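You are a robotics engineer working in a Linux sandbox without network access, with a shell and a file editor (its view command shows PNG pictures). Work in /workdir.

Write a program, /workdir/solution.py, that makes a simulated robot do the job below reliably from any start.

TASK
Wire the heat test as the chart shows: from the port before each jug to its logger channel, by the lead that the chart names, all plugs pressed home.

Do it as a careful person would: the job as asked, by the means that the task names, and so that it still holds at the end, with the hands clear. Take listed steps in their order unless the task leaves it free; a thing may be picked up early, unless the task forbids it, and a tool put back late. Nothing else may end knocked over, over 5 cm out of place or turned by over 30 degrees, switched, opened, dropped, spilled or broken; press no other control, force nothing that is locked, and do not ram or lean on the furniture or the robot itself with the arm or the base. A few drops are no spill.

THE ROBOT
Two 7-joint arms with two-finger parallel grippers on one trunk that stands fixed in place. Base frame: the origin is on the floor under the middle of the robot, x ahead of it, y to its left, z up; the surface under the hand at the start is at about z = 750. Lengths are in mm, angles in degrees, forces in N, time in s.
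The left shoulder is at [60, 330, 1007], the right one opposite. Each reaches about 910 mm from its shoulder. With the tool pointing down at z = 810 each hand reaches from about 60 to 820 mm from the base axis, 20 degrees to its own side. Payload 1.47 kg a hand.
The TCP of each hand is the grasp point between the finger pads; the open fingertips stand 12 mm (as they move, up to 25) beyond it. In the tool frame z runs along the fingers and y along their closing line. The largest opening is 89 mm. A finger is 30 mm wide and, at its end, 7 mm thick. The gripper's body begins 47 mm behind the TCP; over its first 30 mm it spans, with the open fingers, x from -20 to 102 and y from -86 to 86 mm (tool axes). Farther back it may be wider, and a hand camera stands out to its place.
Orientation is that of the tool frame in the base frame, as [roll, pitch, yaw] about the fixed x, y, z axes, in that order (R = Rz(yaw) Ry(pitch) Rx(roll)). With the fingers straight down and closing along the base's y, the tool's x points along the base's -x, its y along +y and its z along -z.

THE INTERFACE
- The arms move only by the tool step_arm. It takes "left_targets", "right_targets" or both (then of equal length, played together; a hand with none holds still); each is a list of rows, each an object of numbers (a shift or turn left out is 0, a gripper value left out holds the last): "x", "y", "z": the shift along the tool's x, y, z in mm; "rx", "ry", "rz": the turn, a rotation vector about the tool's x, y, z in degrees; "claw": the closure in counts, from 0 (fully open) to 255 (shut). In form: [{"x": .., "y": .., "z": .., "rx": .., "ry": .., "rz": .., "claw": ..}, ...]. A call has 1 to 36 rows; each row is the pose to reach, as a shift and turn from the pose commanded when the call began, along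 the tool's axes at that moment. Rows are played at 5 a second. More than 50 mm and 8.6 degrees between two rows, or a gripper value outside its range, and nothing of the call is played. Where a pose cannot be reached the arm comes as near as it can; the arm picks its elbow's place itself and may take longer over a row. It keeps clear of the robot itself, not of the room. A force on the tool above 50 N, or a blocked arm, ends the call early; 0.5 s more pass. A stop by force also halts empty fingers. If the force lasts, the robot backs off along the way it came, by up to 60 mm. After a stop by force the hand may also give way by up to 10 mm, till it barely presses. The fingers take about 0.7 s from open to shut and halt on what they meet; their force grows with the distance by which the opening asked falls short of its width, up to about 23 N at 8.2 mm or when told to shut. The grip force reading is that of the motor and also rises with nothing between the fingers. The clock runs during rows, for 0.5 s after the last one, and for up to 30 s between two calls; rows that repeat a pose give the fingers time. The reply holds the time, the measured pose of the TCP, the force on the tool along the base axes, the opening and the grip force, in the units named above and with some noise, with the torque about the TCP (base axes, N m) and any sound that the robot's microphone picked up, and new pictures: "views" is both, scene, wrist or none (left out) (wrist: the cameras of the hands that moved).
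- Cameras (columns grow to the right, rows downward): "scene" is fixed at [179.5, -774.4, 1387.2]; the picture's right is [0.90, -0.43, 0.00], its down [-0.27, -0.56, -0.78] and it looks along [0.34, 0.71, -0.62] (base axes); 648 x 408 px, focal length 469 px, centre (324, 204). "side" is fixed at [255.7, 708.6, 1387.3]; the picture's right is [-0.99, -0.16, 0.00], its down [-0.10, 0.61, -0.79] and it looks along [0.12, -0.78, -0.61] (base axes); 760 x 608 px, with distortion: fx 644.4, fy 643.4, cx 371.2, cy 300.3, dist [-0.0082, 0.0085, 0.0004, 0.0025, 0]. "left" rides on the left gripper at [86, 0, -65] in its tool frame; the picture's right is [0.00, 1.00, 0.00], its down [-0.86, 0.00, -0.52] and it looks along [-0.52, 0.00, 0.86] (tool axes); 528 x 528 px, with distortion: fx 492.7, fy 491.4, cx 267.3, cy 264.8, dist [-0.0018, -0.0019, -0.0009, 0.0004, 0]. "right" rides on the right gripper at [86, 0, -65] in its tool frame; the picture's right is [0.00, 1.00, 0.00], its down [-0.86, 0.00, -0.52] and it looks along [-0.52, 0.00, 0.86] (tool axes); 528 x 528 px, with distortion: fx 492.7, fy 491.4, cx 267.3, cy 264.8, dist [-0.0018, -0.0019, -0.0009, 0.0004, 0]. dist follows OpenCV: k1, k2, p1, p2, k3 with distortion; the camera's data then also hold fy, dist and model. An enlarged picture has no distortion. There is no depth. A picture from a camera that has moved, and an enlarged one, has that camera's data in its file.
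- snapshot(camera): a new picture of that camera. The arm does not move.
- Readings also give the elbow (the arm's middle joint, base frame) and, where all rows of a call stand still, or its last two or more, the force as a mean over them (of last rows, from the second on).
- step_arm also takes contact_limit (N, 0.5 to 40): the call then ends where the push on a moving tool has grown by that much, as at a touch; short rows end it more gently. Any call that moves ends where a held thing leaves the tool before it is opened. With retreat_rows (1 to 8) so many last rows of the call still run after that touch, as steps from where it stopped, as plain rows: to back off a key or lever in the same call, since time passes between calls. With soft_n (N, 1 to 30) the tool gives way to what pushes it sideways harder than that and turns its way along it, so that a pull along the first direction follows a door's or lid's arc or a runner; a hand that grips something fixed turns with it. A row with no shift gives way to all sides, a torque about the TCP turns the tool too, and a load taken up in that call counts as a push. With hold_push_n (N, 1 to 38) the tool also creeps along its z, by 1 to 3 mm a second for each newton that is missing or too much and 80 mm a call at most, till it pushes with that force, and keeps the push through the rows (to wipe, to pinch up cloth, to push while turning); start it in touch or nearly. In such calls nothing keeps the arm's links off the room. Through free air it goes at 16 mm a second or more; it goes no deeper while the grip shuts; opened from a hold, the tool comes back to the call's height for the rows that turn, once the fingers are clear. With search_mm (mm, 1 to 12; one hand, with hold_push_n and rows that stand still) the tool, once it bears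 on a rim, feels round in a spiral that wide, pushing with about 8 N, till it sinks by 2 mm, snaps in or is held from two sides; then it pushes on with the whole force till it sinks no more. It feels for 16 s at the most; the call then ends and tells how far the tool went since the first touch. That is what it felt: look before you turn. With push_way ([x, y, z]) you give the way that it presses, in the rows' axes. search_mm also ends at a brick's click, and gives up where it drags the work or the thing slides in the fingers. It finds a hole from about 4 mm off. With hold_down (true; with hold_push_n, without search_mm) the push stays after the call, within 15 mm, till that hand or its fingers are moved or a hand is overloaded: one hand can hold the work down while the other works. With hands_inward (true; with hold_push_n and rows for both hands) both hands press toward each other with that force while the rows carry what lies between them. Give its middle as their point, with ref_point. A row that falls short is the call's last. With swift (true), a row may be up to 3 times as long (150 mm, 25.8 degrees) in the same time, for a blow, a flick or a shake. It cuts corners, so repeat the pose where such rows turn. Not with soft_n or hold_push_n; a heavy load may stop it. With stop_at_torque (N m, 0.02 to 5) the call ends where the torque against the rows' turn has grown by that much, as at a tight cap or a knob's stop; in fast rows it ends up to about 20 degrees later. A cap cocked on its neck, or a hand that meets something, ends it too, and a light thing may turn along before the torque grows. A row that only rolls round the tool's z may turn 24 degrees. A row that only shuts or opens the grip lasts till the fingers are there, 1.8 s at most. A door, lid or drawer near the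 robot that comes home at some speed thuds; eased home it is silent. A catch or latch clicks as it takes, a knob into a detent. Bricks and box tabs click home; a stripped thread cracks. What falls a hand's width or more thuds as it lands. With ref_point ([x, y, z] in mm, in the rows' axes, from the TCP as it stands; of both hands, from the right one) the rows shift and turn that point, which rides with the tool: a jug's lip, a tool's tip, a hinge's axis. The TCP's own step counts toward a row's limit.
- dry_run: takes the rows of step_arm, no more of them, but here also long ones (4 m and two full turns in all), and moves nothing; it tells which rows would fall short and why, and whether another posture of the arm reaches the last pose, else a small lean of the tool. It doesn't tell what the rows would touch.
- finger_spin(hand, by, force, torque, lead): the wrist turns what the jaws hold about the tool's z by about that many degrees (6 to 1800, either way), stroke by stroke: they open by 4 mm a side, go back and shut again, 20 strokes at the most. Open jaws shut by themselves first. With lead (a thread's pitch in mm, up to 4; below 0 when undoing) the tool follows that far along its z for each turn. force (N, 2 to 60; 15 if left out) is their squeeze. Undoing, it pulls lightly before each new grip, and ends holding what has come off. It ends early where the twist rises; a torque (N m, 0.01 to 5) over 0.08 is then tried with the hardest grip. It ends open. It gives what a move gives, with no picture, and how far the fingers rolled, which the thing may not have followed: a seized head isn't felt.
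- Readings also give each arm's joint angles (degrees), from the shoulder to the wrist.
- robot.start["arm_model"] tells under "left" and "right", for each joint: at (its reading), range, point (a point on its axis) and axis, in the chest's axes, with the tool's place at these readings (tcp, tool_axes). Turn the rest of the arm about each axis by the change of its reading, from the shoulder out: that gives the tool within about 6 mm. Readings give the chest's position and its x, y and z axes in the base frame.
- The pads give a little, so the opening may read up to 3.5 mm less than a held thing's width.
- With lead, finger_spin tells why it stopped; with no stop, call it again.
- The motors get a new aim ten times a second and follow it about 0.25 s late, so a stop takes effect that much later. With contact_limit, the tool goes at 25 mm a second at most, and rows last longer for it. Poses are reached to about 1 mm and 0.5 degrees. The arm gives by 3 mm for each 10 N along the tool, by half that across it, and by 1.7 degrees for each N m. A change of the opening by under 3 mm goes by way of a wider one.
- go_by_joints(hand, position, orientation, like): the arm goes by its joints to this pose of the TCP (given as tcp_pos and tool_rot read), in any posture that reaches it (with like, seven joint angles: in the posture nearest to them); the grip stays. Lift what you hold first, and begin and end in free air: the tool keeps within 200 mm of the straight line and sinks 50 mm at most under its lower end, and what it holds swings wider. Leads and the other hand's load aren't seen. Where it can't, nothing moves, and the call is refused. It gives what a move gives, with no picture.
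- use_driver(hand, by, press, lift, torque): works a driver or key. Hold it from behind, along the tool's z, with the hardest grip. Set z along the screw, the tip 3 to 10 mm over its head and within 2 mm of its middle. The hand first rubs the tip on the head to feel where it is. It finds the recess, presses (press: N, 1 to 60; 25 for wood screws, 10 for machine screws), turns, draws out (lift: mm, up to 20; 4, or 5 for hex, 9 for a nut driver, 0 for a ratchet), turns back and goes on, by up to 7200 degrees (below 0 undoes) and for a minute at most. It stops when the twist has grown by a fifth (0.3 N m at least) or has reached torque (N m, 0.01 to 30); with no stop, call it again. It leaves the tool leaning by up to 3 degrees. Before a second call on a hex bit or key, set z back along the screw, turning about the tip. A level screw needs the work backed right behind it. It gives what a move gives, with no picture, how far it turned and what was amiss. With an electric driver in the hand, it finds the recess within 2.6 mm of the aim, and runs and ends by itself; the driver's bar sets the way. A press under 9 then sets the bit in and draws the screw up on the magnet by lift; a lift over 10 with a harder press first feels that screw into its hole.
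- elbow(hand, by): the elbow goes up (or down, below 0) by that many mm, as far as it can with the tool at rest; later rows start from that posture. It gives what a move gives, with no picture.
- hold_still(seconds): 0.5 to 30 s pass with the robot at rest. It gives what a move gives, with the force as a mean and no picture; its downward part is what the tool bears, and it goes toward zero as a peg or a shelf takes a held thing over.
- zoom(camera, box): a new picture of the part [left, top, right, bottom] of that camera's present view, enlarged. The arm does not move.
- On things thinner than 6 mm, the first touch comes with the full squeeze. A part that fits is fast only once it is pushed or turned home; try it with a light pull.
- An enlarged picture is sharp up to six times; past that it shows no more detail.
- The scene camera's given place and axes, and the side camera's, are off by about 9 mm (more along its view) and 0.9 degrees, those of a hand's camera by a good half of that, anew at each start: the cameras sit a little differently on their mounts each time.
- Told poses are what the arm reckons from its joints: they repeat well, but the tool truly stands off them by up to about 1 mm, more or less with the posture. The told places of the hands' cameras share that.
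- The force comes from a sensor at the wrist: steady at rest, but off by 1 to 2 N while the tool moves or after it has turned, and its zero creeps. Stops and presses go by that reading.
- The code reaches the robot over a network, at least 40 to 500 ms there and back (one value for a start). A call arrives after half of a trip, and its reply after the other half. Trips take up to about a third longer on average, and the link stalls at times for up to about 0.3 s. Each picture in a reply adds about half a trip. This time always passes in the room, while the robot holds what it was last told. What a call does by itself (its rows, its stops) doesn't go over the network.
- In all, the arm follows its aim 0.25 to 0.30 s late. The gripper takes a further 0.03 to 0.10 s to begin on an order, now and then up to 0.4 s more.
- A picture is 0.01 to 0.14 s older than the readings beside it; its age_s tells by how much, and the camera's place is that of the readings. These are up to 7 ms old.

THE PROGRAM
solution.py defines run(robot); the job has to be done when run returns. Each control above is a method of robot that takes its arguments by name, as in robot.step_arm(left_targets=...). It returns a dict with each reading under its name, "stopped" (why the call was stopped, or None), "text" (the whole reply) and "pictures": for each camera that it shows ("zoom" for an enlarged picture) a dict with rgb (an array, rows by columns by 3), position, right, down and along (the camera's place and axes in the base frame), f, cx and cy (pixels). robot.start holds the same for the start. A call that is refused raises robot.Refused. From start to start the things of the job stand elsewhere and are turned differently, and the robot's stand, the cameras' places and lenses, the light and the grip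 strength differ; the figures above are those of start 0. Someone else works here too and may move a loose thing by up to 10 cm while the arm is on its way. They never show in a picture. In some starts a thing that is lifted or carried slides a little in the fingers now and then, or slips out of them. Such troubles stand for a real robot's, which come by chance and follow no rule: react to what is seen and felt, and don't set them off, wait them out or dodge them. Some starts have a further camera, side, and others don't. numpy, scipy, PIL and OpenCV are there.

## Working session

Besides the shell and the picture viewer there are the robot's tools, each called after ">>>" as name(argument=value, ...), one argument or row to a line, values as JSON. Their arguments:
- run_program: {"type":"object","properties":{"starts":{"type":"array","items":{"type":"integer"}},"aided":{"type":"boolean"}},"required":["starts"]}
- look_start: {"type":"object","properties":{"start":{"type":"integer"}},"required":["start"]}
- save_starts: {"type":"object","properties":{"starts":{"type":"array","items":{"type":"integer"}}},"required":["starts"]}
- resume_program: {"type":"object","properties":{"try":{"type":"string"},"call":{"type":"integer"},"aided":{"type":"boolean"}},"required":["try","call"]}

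Start 0 reads:
time: 0.0
left_tcp_pos: [375.7, 111.4, 1106.1]
left_tool_rot: [180.0, 0.1, -179.9]
left_contact_force: [0.0, 0.0, 0.0]
left_ft_torque: [0.0, 0.0, 0.0]
left_width: 88.8
left_finger_force: 0.1
left_joint angles: [51.6, -18.4, -13.7, 112.1, -4.4, 85.8, -141.1]
left_elbow: [42.1, 372.0, 1300.9]
right_tcp_pos: [379.9, -263.3, 1097.0]
right_tool_rot: [179.9, 0.0, -179.9]
right_contact_force: [0.0, 0.0, 0.0]
right_ft_torque: [0.0, 0.0, 0.0]
right_width: 88.8
right_finger_force: 0.0
right_joint angles: [74.4, -43.9, -40.0, 121.1, -26.5, 94.7, -139.2]
right_elbow: [45.8, -506.9, 1246.0]
chest position: [-0.1, -0.1, 1007.2]
chest axes: [[1.0, 0.0004, 0.0], [-0.0004, 1.0, 0.0], [0.0, 0.0, 1.0]]
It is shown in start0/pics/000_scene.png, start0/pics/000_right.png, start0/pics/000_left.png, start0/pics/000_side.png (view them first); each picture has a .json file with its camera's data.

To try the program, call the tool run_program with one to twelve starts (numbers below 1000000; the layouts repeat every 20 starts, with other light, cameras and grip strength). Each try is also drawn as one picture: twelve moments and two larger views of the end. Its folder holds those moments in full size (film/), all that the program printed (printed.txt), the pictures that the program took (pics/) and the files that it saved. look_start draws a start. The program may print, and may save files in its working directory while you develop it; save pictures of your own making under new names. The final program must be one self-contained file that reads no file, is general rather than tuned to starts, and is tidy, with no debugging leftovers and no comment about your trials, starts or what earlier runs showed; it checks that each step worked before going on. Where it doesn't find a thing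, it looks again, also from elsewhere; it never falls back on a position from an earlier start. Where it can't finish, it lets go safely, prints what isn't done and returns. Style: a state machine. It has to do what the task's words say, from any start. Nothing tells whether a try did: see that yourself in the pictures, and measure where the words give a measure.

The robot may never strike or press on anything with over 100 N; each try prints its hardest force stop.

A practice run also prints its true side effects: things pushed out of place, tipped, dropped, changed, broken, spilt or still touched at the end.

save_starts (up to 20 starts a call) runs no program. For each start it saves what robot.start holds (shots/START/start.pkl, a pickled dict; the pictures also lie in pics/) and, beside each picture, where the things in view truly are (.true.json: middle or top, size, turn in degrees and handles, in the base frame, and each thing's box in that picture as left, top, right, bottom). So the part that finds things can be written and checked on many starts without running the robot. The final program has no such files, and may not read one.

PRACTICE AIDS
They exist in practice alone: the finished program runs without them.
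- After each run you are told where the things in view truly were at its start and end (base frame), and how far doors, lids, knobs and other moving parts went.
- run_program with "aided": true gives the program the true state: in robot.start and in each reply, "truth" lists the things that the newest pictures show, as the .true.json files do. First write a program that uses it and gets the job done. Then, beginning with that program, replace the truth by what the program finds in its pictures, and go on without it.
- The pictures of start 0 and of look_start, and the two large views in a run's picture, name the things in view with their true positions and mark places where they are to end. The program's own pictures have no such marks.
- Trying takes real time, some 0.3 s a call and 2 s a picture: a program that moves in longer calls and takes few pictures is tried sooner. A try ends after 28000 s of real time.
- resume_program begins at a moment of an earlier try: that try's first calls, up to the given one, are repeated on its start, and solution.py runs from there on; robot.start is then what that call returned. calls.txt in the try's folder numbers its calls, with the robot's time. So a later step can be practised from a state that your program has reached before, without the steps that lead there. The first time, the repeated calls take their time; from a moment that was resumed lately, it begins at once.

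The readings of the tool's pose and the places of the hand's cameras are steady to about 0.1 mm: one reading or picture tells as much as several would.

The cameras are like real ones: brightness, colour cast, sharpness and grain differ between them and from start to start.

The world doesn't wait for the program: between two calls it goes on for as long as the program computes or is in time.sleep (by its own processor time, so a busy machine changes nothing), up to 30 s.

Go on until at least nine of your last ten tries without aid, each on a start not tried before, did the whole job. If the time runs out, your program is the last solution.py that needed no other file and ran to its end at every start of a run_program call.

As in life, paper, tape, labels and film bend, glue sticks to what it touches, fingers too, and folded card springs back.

```bash
cd /workdir; ls -laR . | head -50; cat start0/pics/*.json; nproc; free -g
```

```text
.:
total 16
drwxr-xr-x  4 agent agent 4096 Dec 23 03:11 .
drwxr-xr-x 22 root  root  4096 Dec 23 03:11 ..
drwxr-xr-x  2 agent agent 4096 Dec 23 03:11 pics
drwxr-xr-x  3 agent agent 4096 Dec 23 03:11 start0

./pics:
total 8
drwxr-xr-x 2 agent agent 4096 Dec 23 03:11 .
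drwxr-xr-x 4 agent agent 4096 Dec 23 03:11 ..

./start0:
total 12
drwxr-xr-x 3 agent agent 4096 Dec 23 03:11 .
drwxr-xr-x 4 agent agent 4096 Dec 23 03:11 ..
drwxr-xr-x 2 agent agent 4096 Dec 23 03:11 pics

./start0/pics:
total 1800
drwxr-xr-x 2 agent agent   4096 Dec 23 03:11 .
drwxr-xr-x 3 agent agent   4096 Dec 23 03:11 ..
-rw-r--r-- 1 agent agent    273 Jan  1  1970 000_left.json
-rw-r--r-- 1 agent agent 320925 Jan  1  1970 000_left.png
-rw-r--r-- 1 agent agent    274 Jan  1  1970 000_right.json
-rw-r--r-- 1 agent agent 383991 Jan  1  1970 000_right.png
-rw-r--r-- 1 agent agent    196 Jan  1  1970 000_scene.json
-rw-r--r-- 1 agent agent 382232 Jan  1  1970 000_scene.png
-rw-r--r-- 1 agent agent    273 Jan  1  1970 000_side.json
-rw-r--r-- 1 agent agent 722851 Jan  1  1970 000_side.png
{"position": [289.6, 112.0, 1170.9], "right": [-0.0009, 1.0, 0.0008], "down": [0.8556, 0.0003, 0.5177], "along": [0.5177, 0.0012, -0.8556], "f": 492.7, "cx": 267.3, "cy": 264.8, "fy": 491.4, "dist": [-0.0018, -0.0019, -0.0009, 0.0004, 0], "model": "radial", "age_s": 0.026}{"position": [294.3, -264.8, 1162.4], "right": [-0.0015, 1.0, 0.0011], "down": [0.8557, 0.0008, 0.5175], "along": [0.5175, 0.0018, -0.8557], "f": 492.7, "cx": 267.3, "cy": 264.8, "fy": 491.4, "dist": [-0.0018, -0.0019, -0.0009, 0.0004, 0], "model": "radial", "age_s": 0.024}{"position": [179.5, -774.4, 1387.2], "right": [0.9014, -0.433, 0.0], "down": [-0.2691, -0.5603, -0.7833], "along": [0.3392, 0.7061, -0.6216], "f": 468.9, "cx": 324.0, "cy": 204.0, "age_s": 0.023}{"position": [255.7, 708.6, 1387.3], "right": [-0.9877, -0.1562, 0.0], "down": [-0.0958, 0.6056, -0.79], "along": [0.1234, -0.7803, -0.6131], "f": 644.4, "cx": 371.2, "cy": 300.3, "fy": 643.4, "dist": [-0.0082, 0.0085, 0.0004, 0.0025, 0], "model": "radial", "age_s":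 0.043}2
               total        used        free      shared  buff/cache   available
Mem:               3           0           3           0           0           3
Swap:              0           0           0
```

View /workdir/start0/pics/000_scene.png

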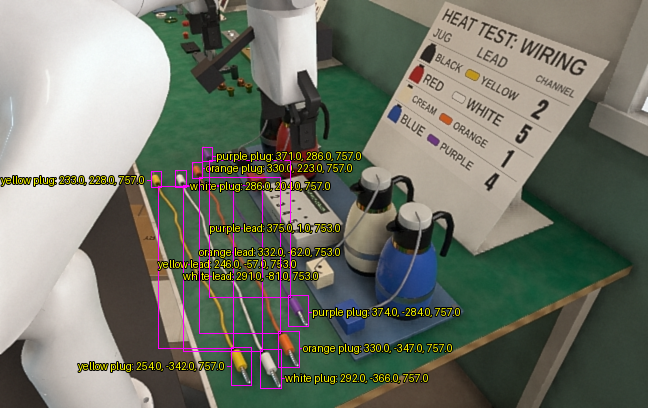

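View /workdir/start0/pics/000_right.png

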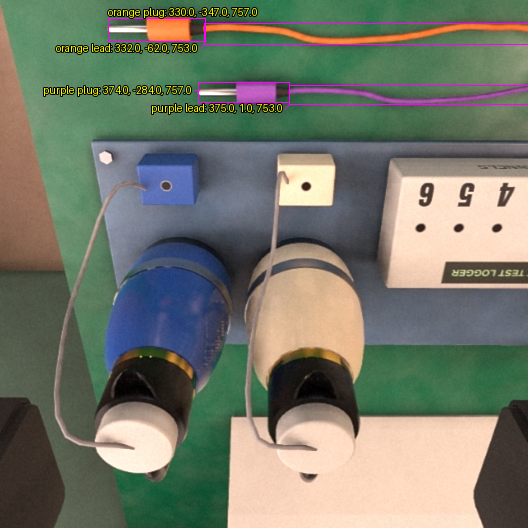

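View /workdir/start0/pics/000_left.png

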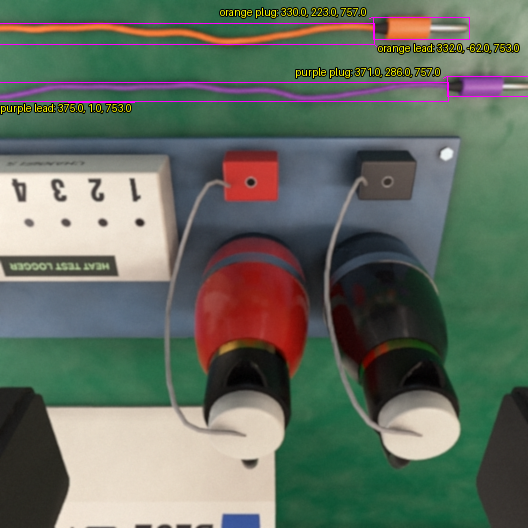

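View /workdir/start0/pics/000_side.png

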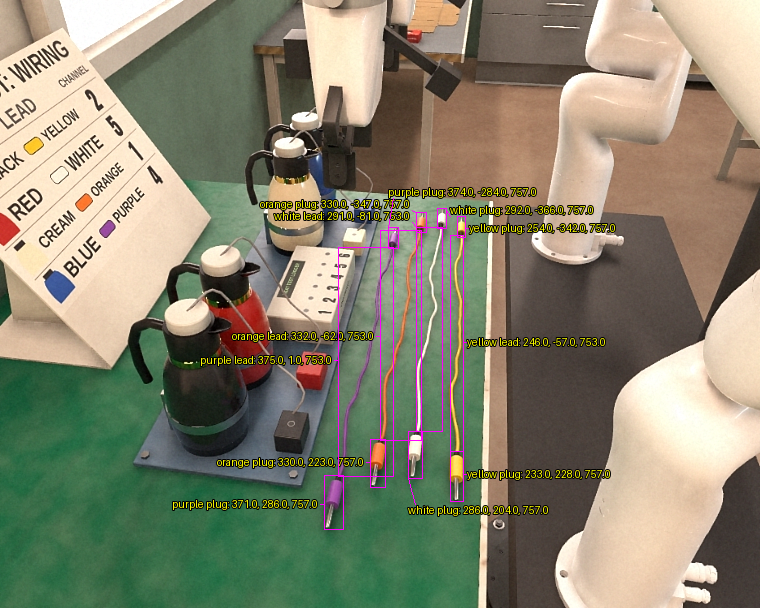

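>>> save_starts(
  starts=[0,1,2,3,4,5,6,7,8,9,10,11,12,13,14,15,16,17,18,19],
)

```text
shots/0: start.pkl, pics/000_scene.true.json, pics/000_right.true.json, pics/000_left.true.json, pics/000_side.true.json
shots/1: start.pkl, pics/000_scene.true.json, pics/000_right.true.json, pics/000_left.true.json, pics/000_side.true.json
shots/2: start.pkl, pics/000_scene.true.json, pics/000_right.true.json, pics/000_left.true.json, pics/000_side.true.json
shots/3: start.pkl, pics/000_scene.true.json, pics/000_right.true.json, pics/000_left.true.json, pics/000_side.true.json
shots/4: start.pkl, pics/000_scene.true.json, pics/000_right.true.json, pics/000_left.true.json, pics/000_side.true.json
shots/5: start.pkl, pics/000_scene.true.json, pics/000_right.true.json, pics/000_left.true.json, pics/000_side.true.json
shots/6: start.pkl, pics/000_scene.true.json, pics/000_right.true.json, pics/000_left.true.json, pics/000_side.true.json
shots/7: start.pkl, pics/000_scene.true.json, pics/000_right.true.json, pics/000_left.true.json, pics/000_side.true.json
shots/8: start.pkl, pics/000_scene.true.json, pics/000_right.true.json, pics/000_left.true.json, pics/000_side.true.json
shots/9: start.pkl, pics/000_scene.true.json, pics/000_right.true.json, pics/000_left.true.json, pics/000_side.true.json
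shots/10: start.pkl, pics/000_scene.true.json, pics/000_right.true.json, pics/000_left.true.json, pics/000_side.true.json
shots/11: start.pkl, pics/000_scene.true.json, pics/000_right.true.json, pics/000_left.true.json, pics/000_side.true.json
shots/12: start.pkl, pics/000_scene.true.json, pics/000_right.true.json, pics/000_left.true.json, pics/000_side.true.json
shots/13: start.pkl, pics/000_scene.true.json, pics/000_right.true.json, pics/000_left.true.json, pics/000_side.true.json
shots/14: start.pkl, pics/000_scene.true.json, pics/000_right.true.json, pics/000_left.true.json, pics/000_side.true.json
shots/15: start.pkl, pics/000_scene.true.json, pics/000_right.true.json, pics/000_left.true.json, pics/000_side.true.json
shots/16: start.pkl, pics/000_scene.true.json, pics/000_right.true.json, pics/000_left.true.json, pics/000_side.true.json
shots/17: start.pkl, pics/000_scene.true.json, pics/000_right.true.json, pics/000_left.true.json, pics/000_side.true.json
shots/18: start.pkl, pics/000_scene.true.json, pics/000_right.true.json, pics/000_left.true.json, pics/000_side.true.json
shots/19: start.pkl, pics/000_scene.true.json, pics/000_right.true.json, pics/000_left.true.json, pics/000_side.true.json
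```

```bash
cd /workdir; ls shots/0/pics; cat shots/0/pics/000_scene.true.json; echo; python3 -c "
import pickle,numpy as np
s=pickle.load(open('shots/0/start.pkl','rb'))
for k,v in s.items():
    if k!='pictures': print(k,v)
for k,v in s['pictures'].items(): print(k,{a:b for a,b in v.items() if a!='rgb'})
for i in range(20):
    s=pickle.load(open(f'shots/{i}/start.pkl','rb'))
    print(i,s['left_tcp_pos'],s['right_tcp_pos'],s['chest position'],s['left_tool_rot'],[(k,v['rgb'].shape[:2],v['f'],v['position']) for k,v in s['pictures'].items()])
"; python3 -c "
import cv2,scipy,PIL,sys;print(cv2.__version__,scipy.__version__,PIL.__version__,sys.version)"; pip list 2>/dev/null; fc-list | head -30
```

```text
000_left.json
000_left.png
000_left.true.json
000_right.json
000_right.png
000_right.true.json
000_scene.json
000_scene.png
000_scene.true.json
000_side.json
000_side.png
000_side.true.json
{"time_s": 0.0, "things": [{"name": "yellow lead", "centre": [246.0, -57.0, 753.0], "corners": [[235.0, 195.0, 757.0], [253.0, -309.0, 757.0], [253.0, -309.0, 757.0], [235.0, 195.0, 757.0]], "top_z": 757.0, "box": [158, 186, 233, 348]}, {"name": "yellow plug", "centre": [233.0, 228.0, 757.0], "size": [15.0, 15.0, 70.0], "yaw": 3.0, "tilt": 90, "foot_top_z": [749.0, 766.0], "box": [151, 171, 161, 187]}, {"name": "yellow plug", "centre": [254.0, -342.0, 757.0], "size": [15.0, 15.0, 70.0], "yaw": -178.0, "tilt": 90, "foot_top_z": [749.0, 766.0], "box": [231, 347, 251, 385]}, {"name": "white lead", "centre": [291.0, -81.0, 753.0], "corners": [[286.0, 171.0, 757.0], [292.0, -333.0, 757.0], [292.0, -333.0, 757.0], [286.0, 171.0, 757.0]], "top_z": 757.0, "box": [183, 185, 262, 351]}, {"name": "white plug", "centre": [286.0, 204.0, 757.0], "size": [15.0, 15.0, 70.0], "yaw": 1.0, "tilt": 90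, "foot_top_z": [749.0, 766.0], "box": [175, 170, 186, 187]}, {"name": "white plug", "centre": [292.0, -366.0, 757.0], "size": [15.0, 15.0, 70.0], "yaw": -180.0, "tilt": 90, "foot_top_z": [749.0, 766.0], "box": [260, 349, 281, 388]}, {"name": "orange lead", "centre": [332.0, -62.0, 753.0], "corners": [[330.0, 190.0, 757.0], [330.0, -314.0, 757.0], [330.0, -314.0, 757.0], [330.0, 190.0, 757.0]], "top_z": 757.0, "box": [199, 177, 280, 333]}, {"name": "orange plug", "centre": [330.0, 223.0, 757.0], "size": [15.0, 15.0, 70.0], "yaw": 1.0, "tilt": 90, "foot_top_z": [749.0, 766.0], "box": [192, 162, 202, 178]}, {"name": "orange plug", "centre": [330.0, -347.0, 757.0], "size": [15.0, 15.0, 70.0], "yaw": 179.0, "tilt": 90, "foot_top_z": [749.0, 766.0], "box": [278, 331, 299, 367]}, {"name": "purple lead", "centre": [375.0, 1.0, 753.0], "corners": [[372.0, 253.0, 757.0], [374.0, -251.0, 757.0], [374.0, -251.0, 757.0], [372.0, 253.0, 757.0]], "top_z": 757.0, "box": [209, 160, 290, 297]}, {"name": "purple plug", "centre": [371.0, 286.0, 757.0], "size": [15.0, 15.0, 70.0], "yaw": 1.0, "tilt": 90, "foot_top_z": [749.0, 766.0], "box": [202, 147, 212, 161]}, {"name": "purple plug", "centre": [374.0, -284.0, 757.0], "size": [15.0, 15.0, 70.0], "yaw": 180.0, "tilt": 90, "foot_top_z": [749.0, 766.0], "box": [288, 295, 308, 326]}]}
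stopped None
text time: 0.0
left_tcp_pos: [375.7, 111.4, 1106.1]
left_tool_rot: [180.0, 0.1, -179.9]
left_contact_force: [0.0, 0.0, 0.0]
left_ft_torque: [0.0, 0.0, 0.0]
left_width: 88.8
left_finger_force: 0.1
left_joint angles: [51.6, -18.4, -13.7, 112.1, -4.4, 85.8, -141.1]
left_elbow: [42.1, 372.0, 1300.9]
right_tcp_pos: [379.9, -263.3, 1097.0]
right_tool_rot: [179.9, 0.0, -179.9]
right_contact_force: [0.0, 0.0, 0.0]
right_ft_torque: [0.0, 0.0, 0.0]
right_width: 88.8
right_finger_force: 0.0
right_joint angles: [74.4, -43.9, -40.0, 121.1, -26.5, 94.7, -139.2]
right_elbow: [45.8, -506.9, 1246.0]
chest position: [-0.1, -0.1, 1007.2]
chest axes: [[1.0, 0.0004, 0.0], [-0.0004, 1.0, 0.0], [0.0, 0.0, 1.0]]
time 0.0
left_tcp_pos [375.7, 111.4, 1106.1]
left_tool_rot [180.0, 0.1, -179.9]
left_contact_force [0.0, 0.0, 0.0]
left_ft_torque [0.0, 0.0, 0.0]
left_width 88.8
left_finger_force 0.1
left_joint angles [51.6, -18.4, -13.7, 112.1, -4.4, 85.8, -141.1]
left_elbow [42.1, 372.0, 1300.9]
right_tcp_pos [379.9, -263.3, 1097.0]
right_tool_rot [179.9, 0.0, -179.9]
right_contact_force [0.0, 0.0, 0.0]
right_ft_torque [0.0, 0.0, 0.0]
right_width 88.8
right_finger_force 0.0
right_joint angles [74.4, -43.9, -40.0, 121.1, -26.5, 94.7, -139.2]
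right_elbow [45.8, -506.9, 1246.0]
chest position [-0.1, -0.1, 1007.2]
chest axes [[1.0, 0.0004, 0.0], [-0.0004, 1.0, 0.0], [0.0, 0.0, 1.0]]
arm_model {'left': {'at': [51.56, -18.41, -13.7, 112.14, -4.37, 85.77, -141.1], 'range': [[-175.0, 175.0], [-116.0, 118.0], [-175.0, 175.0], [-3.0, 181.0], [-175.0, 175.0], [-95.0, 178.0], [-175.0, 175.0]], 'point': [[60.0, 330.0, 0.0], [60.0, 330.0, 0.0], [2.5, 402.5, 278.0], [42.3, 372.3, 294.1], [316.4, 159.0, 346.0], [316.4, 159.0, 346.0], [375.6, 111.4, 249.0]], 'axis': [[0.0, 0.0, -1.0], [0.7833, 0.6217, 0.0], [0.1963, -0.2473, -0.9488], [0.6213, 0.78, -0.0748], [-0.7766, 0.6257, 0.0735], [0.6274, 0.7787, 0.0013], [-0.001, -0.0008, 1.0]], 'slides': [False, False, False, False, False, False, False], 'tcp': [375.8, 111.5, 99.2], 'tool_axes': [[-1.0, -0.0007, -0.001], [-0.0007, 1.0, 0.0008], [0.001, 0.0008, -1.0]]}, 'right': {'at': [74.45, -43.92, -40.0, 121.06, -26.54, 94.72, -139.19], 'range': [[-175.0, 175.0], [-116.0, 118.0], [-175.0, 175.0], [-3.0, 181.0], [-175.0, 175.0], [-95.0, 178.0], [-175.0, 175.0]], 'point': [[60.0, -330.0, 0.0], [60.0, -330.0, 0.0], [5.5, -525.8, 211.0], [45.8, -506.9, 238.9], [322.1, -313.5, 336.7], [322.1, -313.5, 336.7], [379.6, -263.6, 239.8]], 'axis': [[0.0, 0.0, 1.0], [-0.9634, 0.2681, 0.0], [-0.186, -0.6683, 0.7203], [-0.6139, 0.6514, 0.4459], [0.7532, 0.6525, 0.0837], [-0.6548, 0.7558, 0.0006], [0.0006, 0.0013, -1.0]], 'slides': [False, False, False, False, False, False, False], 'tcp': [379.7, -263.4, 90.0], 'tool_axes': [[-1.0, -0.0016, -0.0006], [-0.0017, 1.0, 0.0013], [0.0006, 0.0013, -1.0]]}}
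scene {'position': array([ 179.5, -774.4, 1387.2]), 'right': array([ 0.9014, -0.433 ,  0.    ]), 'down': array([-0.2691, -0.5603, -0.7833]), 'along': array([ 0.3392,  0.7061, -0.6216]), 'f': 468.9, 'cx': 324.0, 'cy': 204.0, 'age_s': 0.023}
right {'position': array([ 294.3, -264.8, 1162.4]), 'right': array([-0.0015,  1.    ,  0.0011]), 'down': array([8.557e-01, 8.000e-04, 5.175e-01]), 'along': array([ 0.5175,  0.0018, -0.8557]), 'f': 492.7, 'cx': 267.3, 'cy': 264.8, 'fy': 491.4, 'dist': array([-0.0018, -0.0019, -0.0009,  0.0004,  0.    ]), 'model': 'radial', 'age_s': 0.024}
left {'position': array([ 289.6,  112. , 1170.9]), 'right': array([-9.e-04,  1.e+00,  8.e-04]), 'down': array([8.556e-01, 3.000e-04, 5.177e-01]), 'along': array([ 0.5177,  0.0012, -0.8556]), 'f': 492.7, 'cx': 267.3, 'cy': 264.8, 'fy': 491.4, 'dist': array([-0.0018, -0.0019, -0.0009,  0.0004,  0.    ]), 'model': 'radial', 'age_s': 0.026}
side {'position': array([ 255.7,  708.6, 1387.3]), 'right': array([-0.9877, -0.1562,  0.    ]), 'down': array([-0.0958,  0.6056, -0.79  ]), 'along': array([ 0.1234, -0.7803, -0.6131]), 'f': 644.4, 'cx': 371.2, 'cy': 300.3, 'fy': 643.4, 'dist': array([-0.0082,  0.0085,  0.0004,  0.0025,  0.    ]), 'model': 'radial', 'age_s': 0.043}
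0 [375.7, 111.4, 1106.1] [379.9, -263.3, 1097.0] [-0.1, -0.1, 1007.2] [180.0, 0.1, -179.9] [('scene', (408, 648), 468.9, array([ 179.5, -774.4, 1387.2])), ('right', (528, 528), 492.7, array([ 294.3, -264.8, 1162.4])), ('left', (528, 528), 492.7, array([ 289.6,  112. , 1170.9])), ('side', (608, 760), 644.4, array([ 255.7,  708.6, 1387.3]))]
1 [410.1, 214.7, 1044.6] [371.8, -123.4, 1118.1] [-0.1, 0.1, 1007.1] [-180.0, 0.0, 180.0] [('scene', (408, 648), 464.3, array([ 194.4, -634.7, 1407.8])), ('right', (528, 528), 492.7, array([ 287.2, -123. , 1183.7])), ('left', (528, 528), 492.7, array([ 323. ,  215.4, 1109.6])), ('side', (608, 760), 604.1, array([ 248.1,  793.7, 1408.4]))]
2 [369.1, 130.3, 1094.2] [453.8, -254.0, 1081.9] [0.1, 0.0, 1007.0] [-180.0, 0.1, 180.0] [('scene', (408, 648), 429.1, array([ 322. ,  647.7, 1531.5])), ('right', (528, 528), 492.7, array([ 368.8, -254.4, 1147.2])), ('left', (528, 528), 492.7, array([ 282.6,  131. , 1158.8])), ('side', (608, 760), 819.1, array([  537. , -1050.7,  1548.5]))]
3 [461.4, 32.6, 991.0] [470.6, -434.1, 1040.1] [-0.0, 0.0, 1007.1] [180.0, 0.0, -180.0] [('scene', (408, 648), 493.3, array([ 739.9, -619.1, 1584.7])), ('right', (528, 528), 492.7, array([ 386.2, -432.6, 1106.3])), ('left', (528, 528), 492.7, array([ 374. ,   32.7, 1055.7])), ('side', (608, 760), 551.4, array([ 208.8,  -46.2, 1762.4]))]
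4 [366.1, 139.1, 1113.8] [432.5, -164.7, 1014.8] [0.1, 0.1, 1007.1] [-180.0, 0.0, -179.9] [('scene', (408, 648), 560.5, array([ 219. ,  944.2, 1724.7])), ('right', (528, 528), 492.7, array([ 345.9, -167.2, 1080.9])), ('left', (528, 528), 492.7, array([ 280.7,  139.7, 1178.5])), ('side', (608, 760), 677.6, array([ 869.5, -539.5, 1503.5]))]
5 [427.4, 178.4, 1030.7] [457.5, -211.1, 1041.1] [-0.1, 0.0, 1007.1] [180.0, 0.0, -179.9] [('scene', (408, 648), 434.9, array([ -56.5, -290.8, 1626.9])), ('right', (528, 528), 492.7, array([ 371.5, -212.9, 1106.8])), ('left', (528, 528), 492.7, array([ 341.6,  179. , 1095.6])), ('side', (608, 760), 819.1, array([-418. , -579.1, 2217.4]))]
6 [442.3, 138.3, 1033.9] [399.3, -233.9, 1090.4] [-0.0, -0.0, 1007.0] [179.9, 0.1, -179.9] [('scene', (408, 648), 443.8, array([ 270.7, -766. , 1400.3])), ('right', (528, 528), 492.7, array([ 312.1, -235.1, 1155.7])), ('left', (528, 528), 492.7, array([ 356.6,  138.1, 1098.6])), ('side', (608, 760), 629.7, array([ 212.7,  640.2, 1400.4]))]
7 [391.1, 247.9, 1102.7] [387.5, -55.2, 1104.9] [-0.1, -0.0, 1006.9] [-179.9, 0.1, -180.0] [('scene', (408, 648), 450.6, array([ 304.4,  809. , 1492.9])), ('right', (528, 528), 492.7, array([ 301.8,  -53.7, 1170.8])), ('left', (528, 528), 492.7, array([ 304. ,  247.9, 1167.3])), ('side', (608, 760), 672.9, array([ 644.6, -443. , 1533.9]))]
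8 [448.7, 112.2, 1041.2] [357.0, -161.1, 1098.1] [0.1, 0.1, 1007.1] [-180.0, 0.0, -180.0] [('scene', (408, 648), 525.9, array([ 774.7, -441.2, 1559.9])), ('right', (528, 528), 492.7, array([ 270. , -159. , 1163.8])), ('left', (528, 528), 492.7, array([ 362.1,  111.5, 1106.2])), ('side', (608, 760), 819.1, array([-112.3,   -7.2, 2092.4]))]
9 [427.5, 177.1, 1048.4] [433.3, -161.9, 1059.9] [-0.1, -0.2, 1007.0] [180.0, 0.0, 179.8] [('scene', (408, 648), 447.2, array([ 311.8,  700. , 1482.2])), ('right', (528, 528), 492.7, array([ 346.9, -160.7, 1125.2])), ('left', (528, 528), 492.7, array([ 340.6,  176.7, 1113.1])), ('side', (608, 760), 669.6, array([ 861.4, -409.7, 1482.4]))]
10 [439.3, 145.9, 1028.8] [414.8, -205.3, 1086.1] [-0.1, 0.0, 1006.9] [-179.9, 0.1, -180.0] [('scene', (408, 648), 457.3, array([ 422.5,  673.4, 1343.5])), ('right', (528, 528), 492.7, array([ 328.4, -207.2, 1151.4])), ('left', (528, 528), 492.7, array([ 353.4,  146.8, 1093.4])), ('side', (608, 760), 624.7, array([ 506.1,  110.5, 1765.6]))]
11 [419.3, 195.7, 1057.8] [422.9, -188.2, 1077.3] [-0.1, 0.1, 1007.0] [180.0, 0.0, 180.0] [('scene', (408, 648), 560.5, array([ 635.4,  792.3, 1857.7])), ('right', (528, 528), 492.7, array([ 336.3, -186.8, 1142.6])), ('left', (528, 528), 492.7, array([ 332.4,  195. , 1122.7])), ('side', (608, 760), 599.1, array([ 371.2, -664.5, 1489.4]))]
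12 [342.9, 188.5, 1118.9] [387.6, -55.5, 1077.7] [0.1, 0.0, 1006.9] [-180.0, 0.0, 179.9] [('scene', (408, 648), 381.2, array([ 293.3,  646.8, 1642.9])), ('right', (528, 528), 492.7, array([ 302. ,  -57.2, 1143.5])), ('left', (528, 528), 492.7, array([ 256.9,  189.6, 1183.6])), ('side', (608, 760), 819.1, array([ 186.8, 1087.4, 2240.3]))]
13 [363.7, 146.0, 1118.3] [423.7, -184.7, 1077.9] [0.1, -0.1, 1007.1] [179.9, 0.0, -180.0] [('scene', (408, 648), 422.2, array([ 153.4,  624.4, 1490.7])), ('right', (528, 528), 492.7, array([ 336.6, -183.6, 1143.8])), ('left', (528, 528), 492.7, array([ 277.6,  144.7, 1183.3])), ('side', (608, 760), 682.2, array([ 234.1, -680.3, 1342.6]))]
14 [415.6, 203.5, 1061.3] [424.4, -183.0, 1052.0] [-0.1, -0.0, 1007.0] [-180.0, 0.0, -180.0] [('scene', (408, 648), 430.3, array([ 428. ,  736.3, 1414. ])), ('right', (528, 528), 492.7, array([ 339.4, -181.4, 1117.8])), ('left', (528, 528), 492.7, array([ 328.3,  203.1, 1126. ])), ('side', (608, 760), 819.1, array([ 359.6, 1364.3, 1818. ]))]
15 [344.1, 187.5, 1113.3] [448.5, -114.7, 1042.6] [0.0, -0.2, 1007.1] [-179.9, 0.0, -179.9] [('scene', (408, 648), 458.8, array([ 531.6,  664.9, 1572.8])), ('right', (528, 528), 492.7, array([ 363.7, -113.3, 1108.3])), ('left', (528, 528), 492.7, array([ 256.5,  187.7, 1178.2])), ('side', (608, 760), 819.1, array([  81.1, -922.6, 1520.9]))]
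16 [372.3, 120.9, 1095.7] [419.7, -194.5, 1013.4] [0.1, -0.0, 1007.3] [180.0, 0.0, 180.0] [('scene', (408, 648), 404.3, array([ 459.3,  665.2, 1521.1])), ('right', (528, 528), 492.7, array([ 335.2, -195.4, 1079.1])), ('left', (528, 528), 492.7, array([ 285.6,  122.1, 1160.5])), ('side', (608, 760), 819.1, array([ 405.3, 1223.2, 2019.2]))]
17 [459.9, 48.7, 990.6] [450.1, -463.5, 1087.6] [0.2, 0.2, 1007.0] [180.0, 0.0, -180.0] [('scene', (408, 648), 468.3, array([ -46. , -649.6, 1493.4])), ('right', (528, 528), 492.7, array([ 362.3, -463.4, 1152.9])), ('left', (528, 528), 492.7, array([ 374.2,   48.1, 1055.7])), ('side', (608, 760), 754.6, array([ 713.6, -652.8, 1493. ]))]
18 [383.8, 77.4, 1083.3] [349.0, -177.0, 1115.3] [0.0, 0.0, 1006.9] [180.0, 0.0, 180.0] [('scene', (408, 648), 560.5, array([ 219.4,  887.8, 1704. ])), ('right', (528, 528), 492.7, array([ 261.1, -178.3, 1181.4])), ('left', (528, 528), 492.7, array([ 298.6,   77.4, 1147.8])), ('side', (608, 760), 605.7, array([ 101.6, -656. , 1488. ]))]
19 [377.4, 107.4, 1069.7] [407.4, -219.8, 1047.6] [-0.0, -0.1, 1007.0] [-179.9, -0.1, -179.9] [('scene', (408, 648), 419.1, array([ 132.7,  698.7, 1458.5])), ('right', (528, 528), 492.7, array([ 322.4, -218. , 1113.4])), ('left', (528, 528), 492.7, array([ 290. ,  107.4, 1134.8])), ('side', (608, 760), 819.1, array([-149.8, 1245. , 1887.7]))]
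4.12.0 1.16.1 12.3.0 3.13.15 (main, Aug  5 2026, 12:25:43) [GCC 15.3.0]bash: fc-list: command not found
```

```bash
cd /workdir; mkdir -p v; python3 -c "
import pickle,numpy as np,cv2
for g in range(4):
  ims=[]
  for i in range(g*6,min(20,g*6+6)):
    s=pickle.load(open(f'shots/{i}/start.pkl','rb'))
    im=cv2.resize(s['pictures']['scene']['rgb'][:,:,::-1],(700,460))
    cv2.putText(im,str(i),(10,30),0,1,(0,0,255),2)
    ims.append(im)
  while len(ims)<6: ims.append(ims[0]*0)
  cv2.imwrite(f'v/scene{g}.png',np.vstack([np.hstack(ims[j:j+2]) for j in (0,2,4)]))
"
```

```text
(no output)
```

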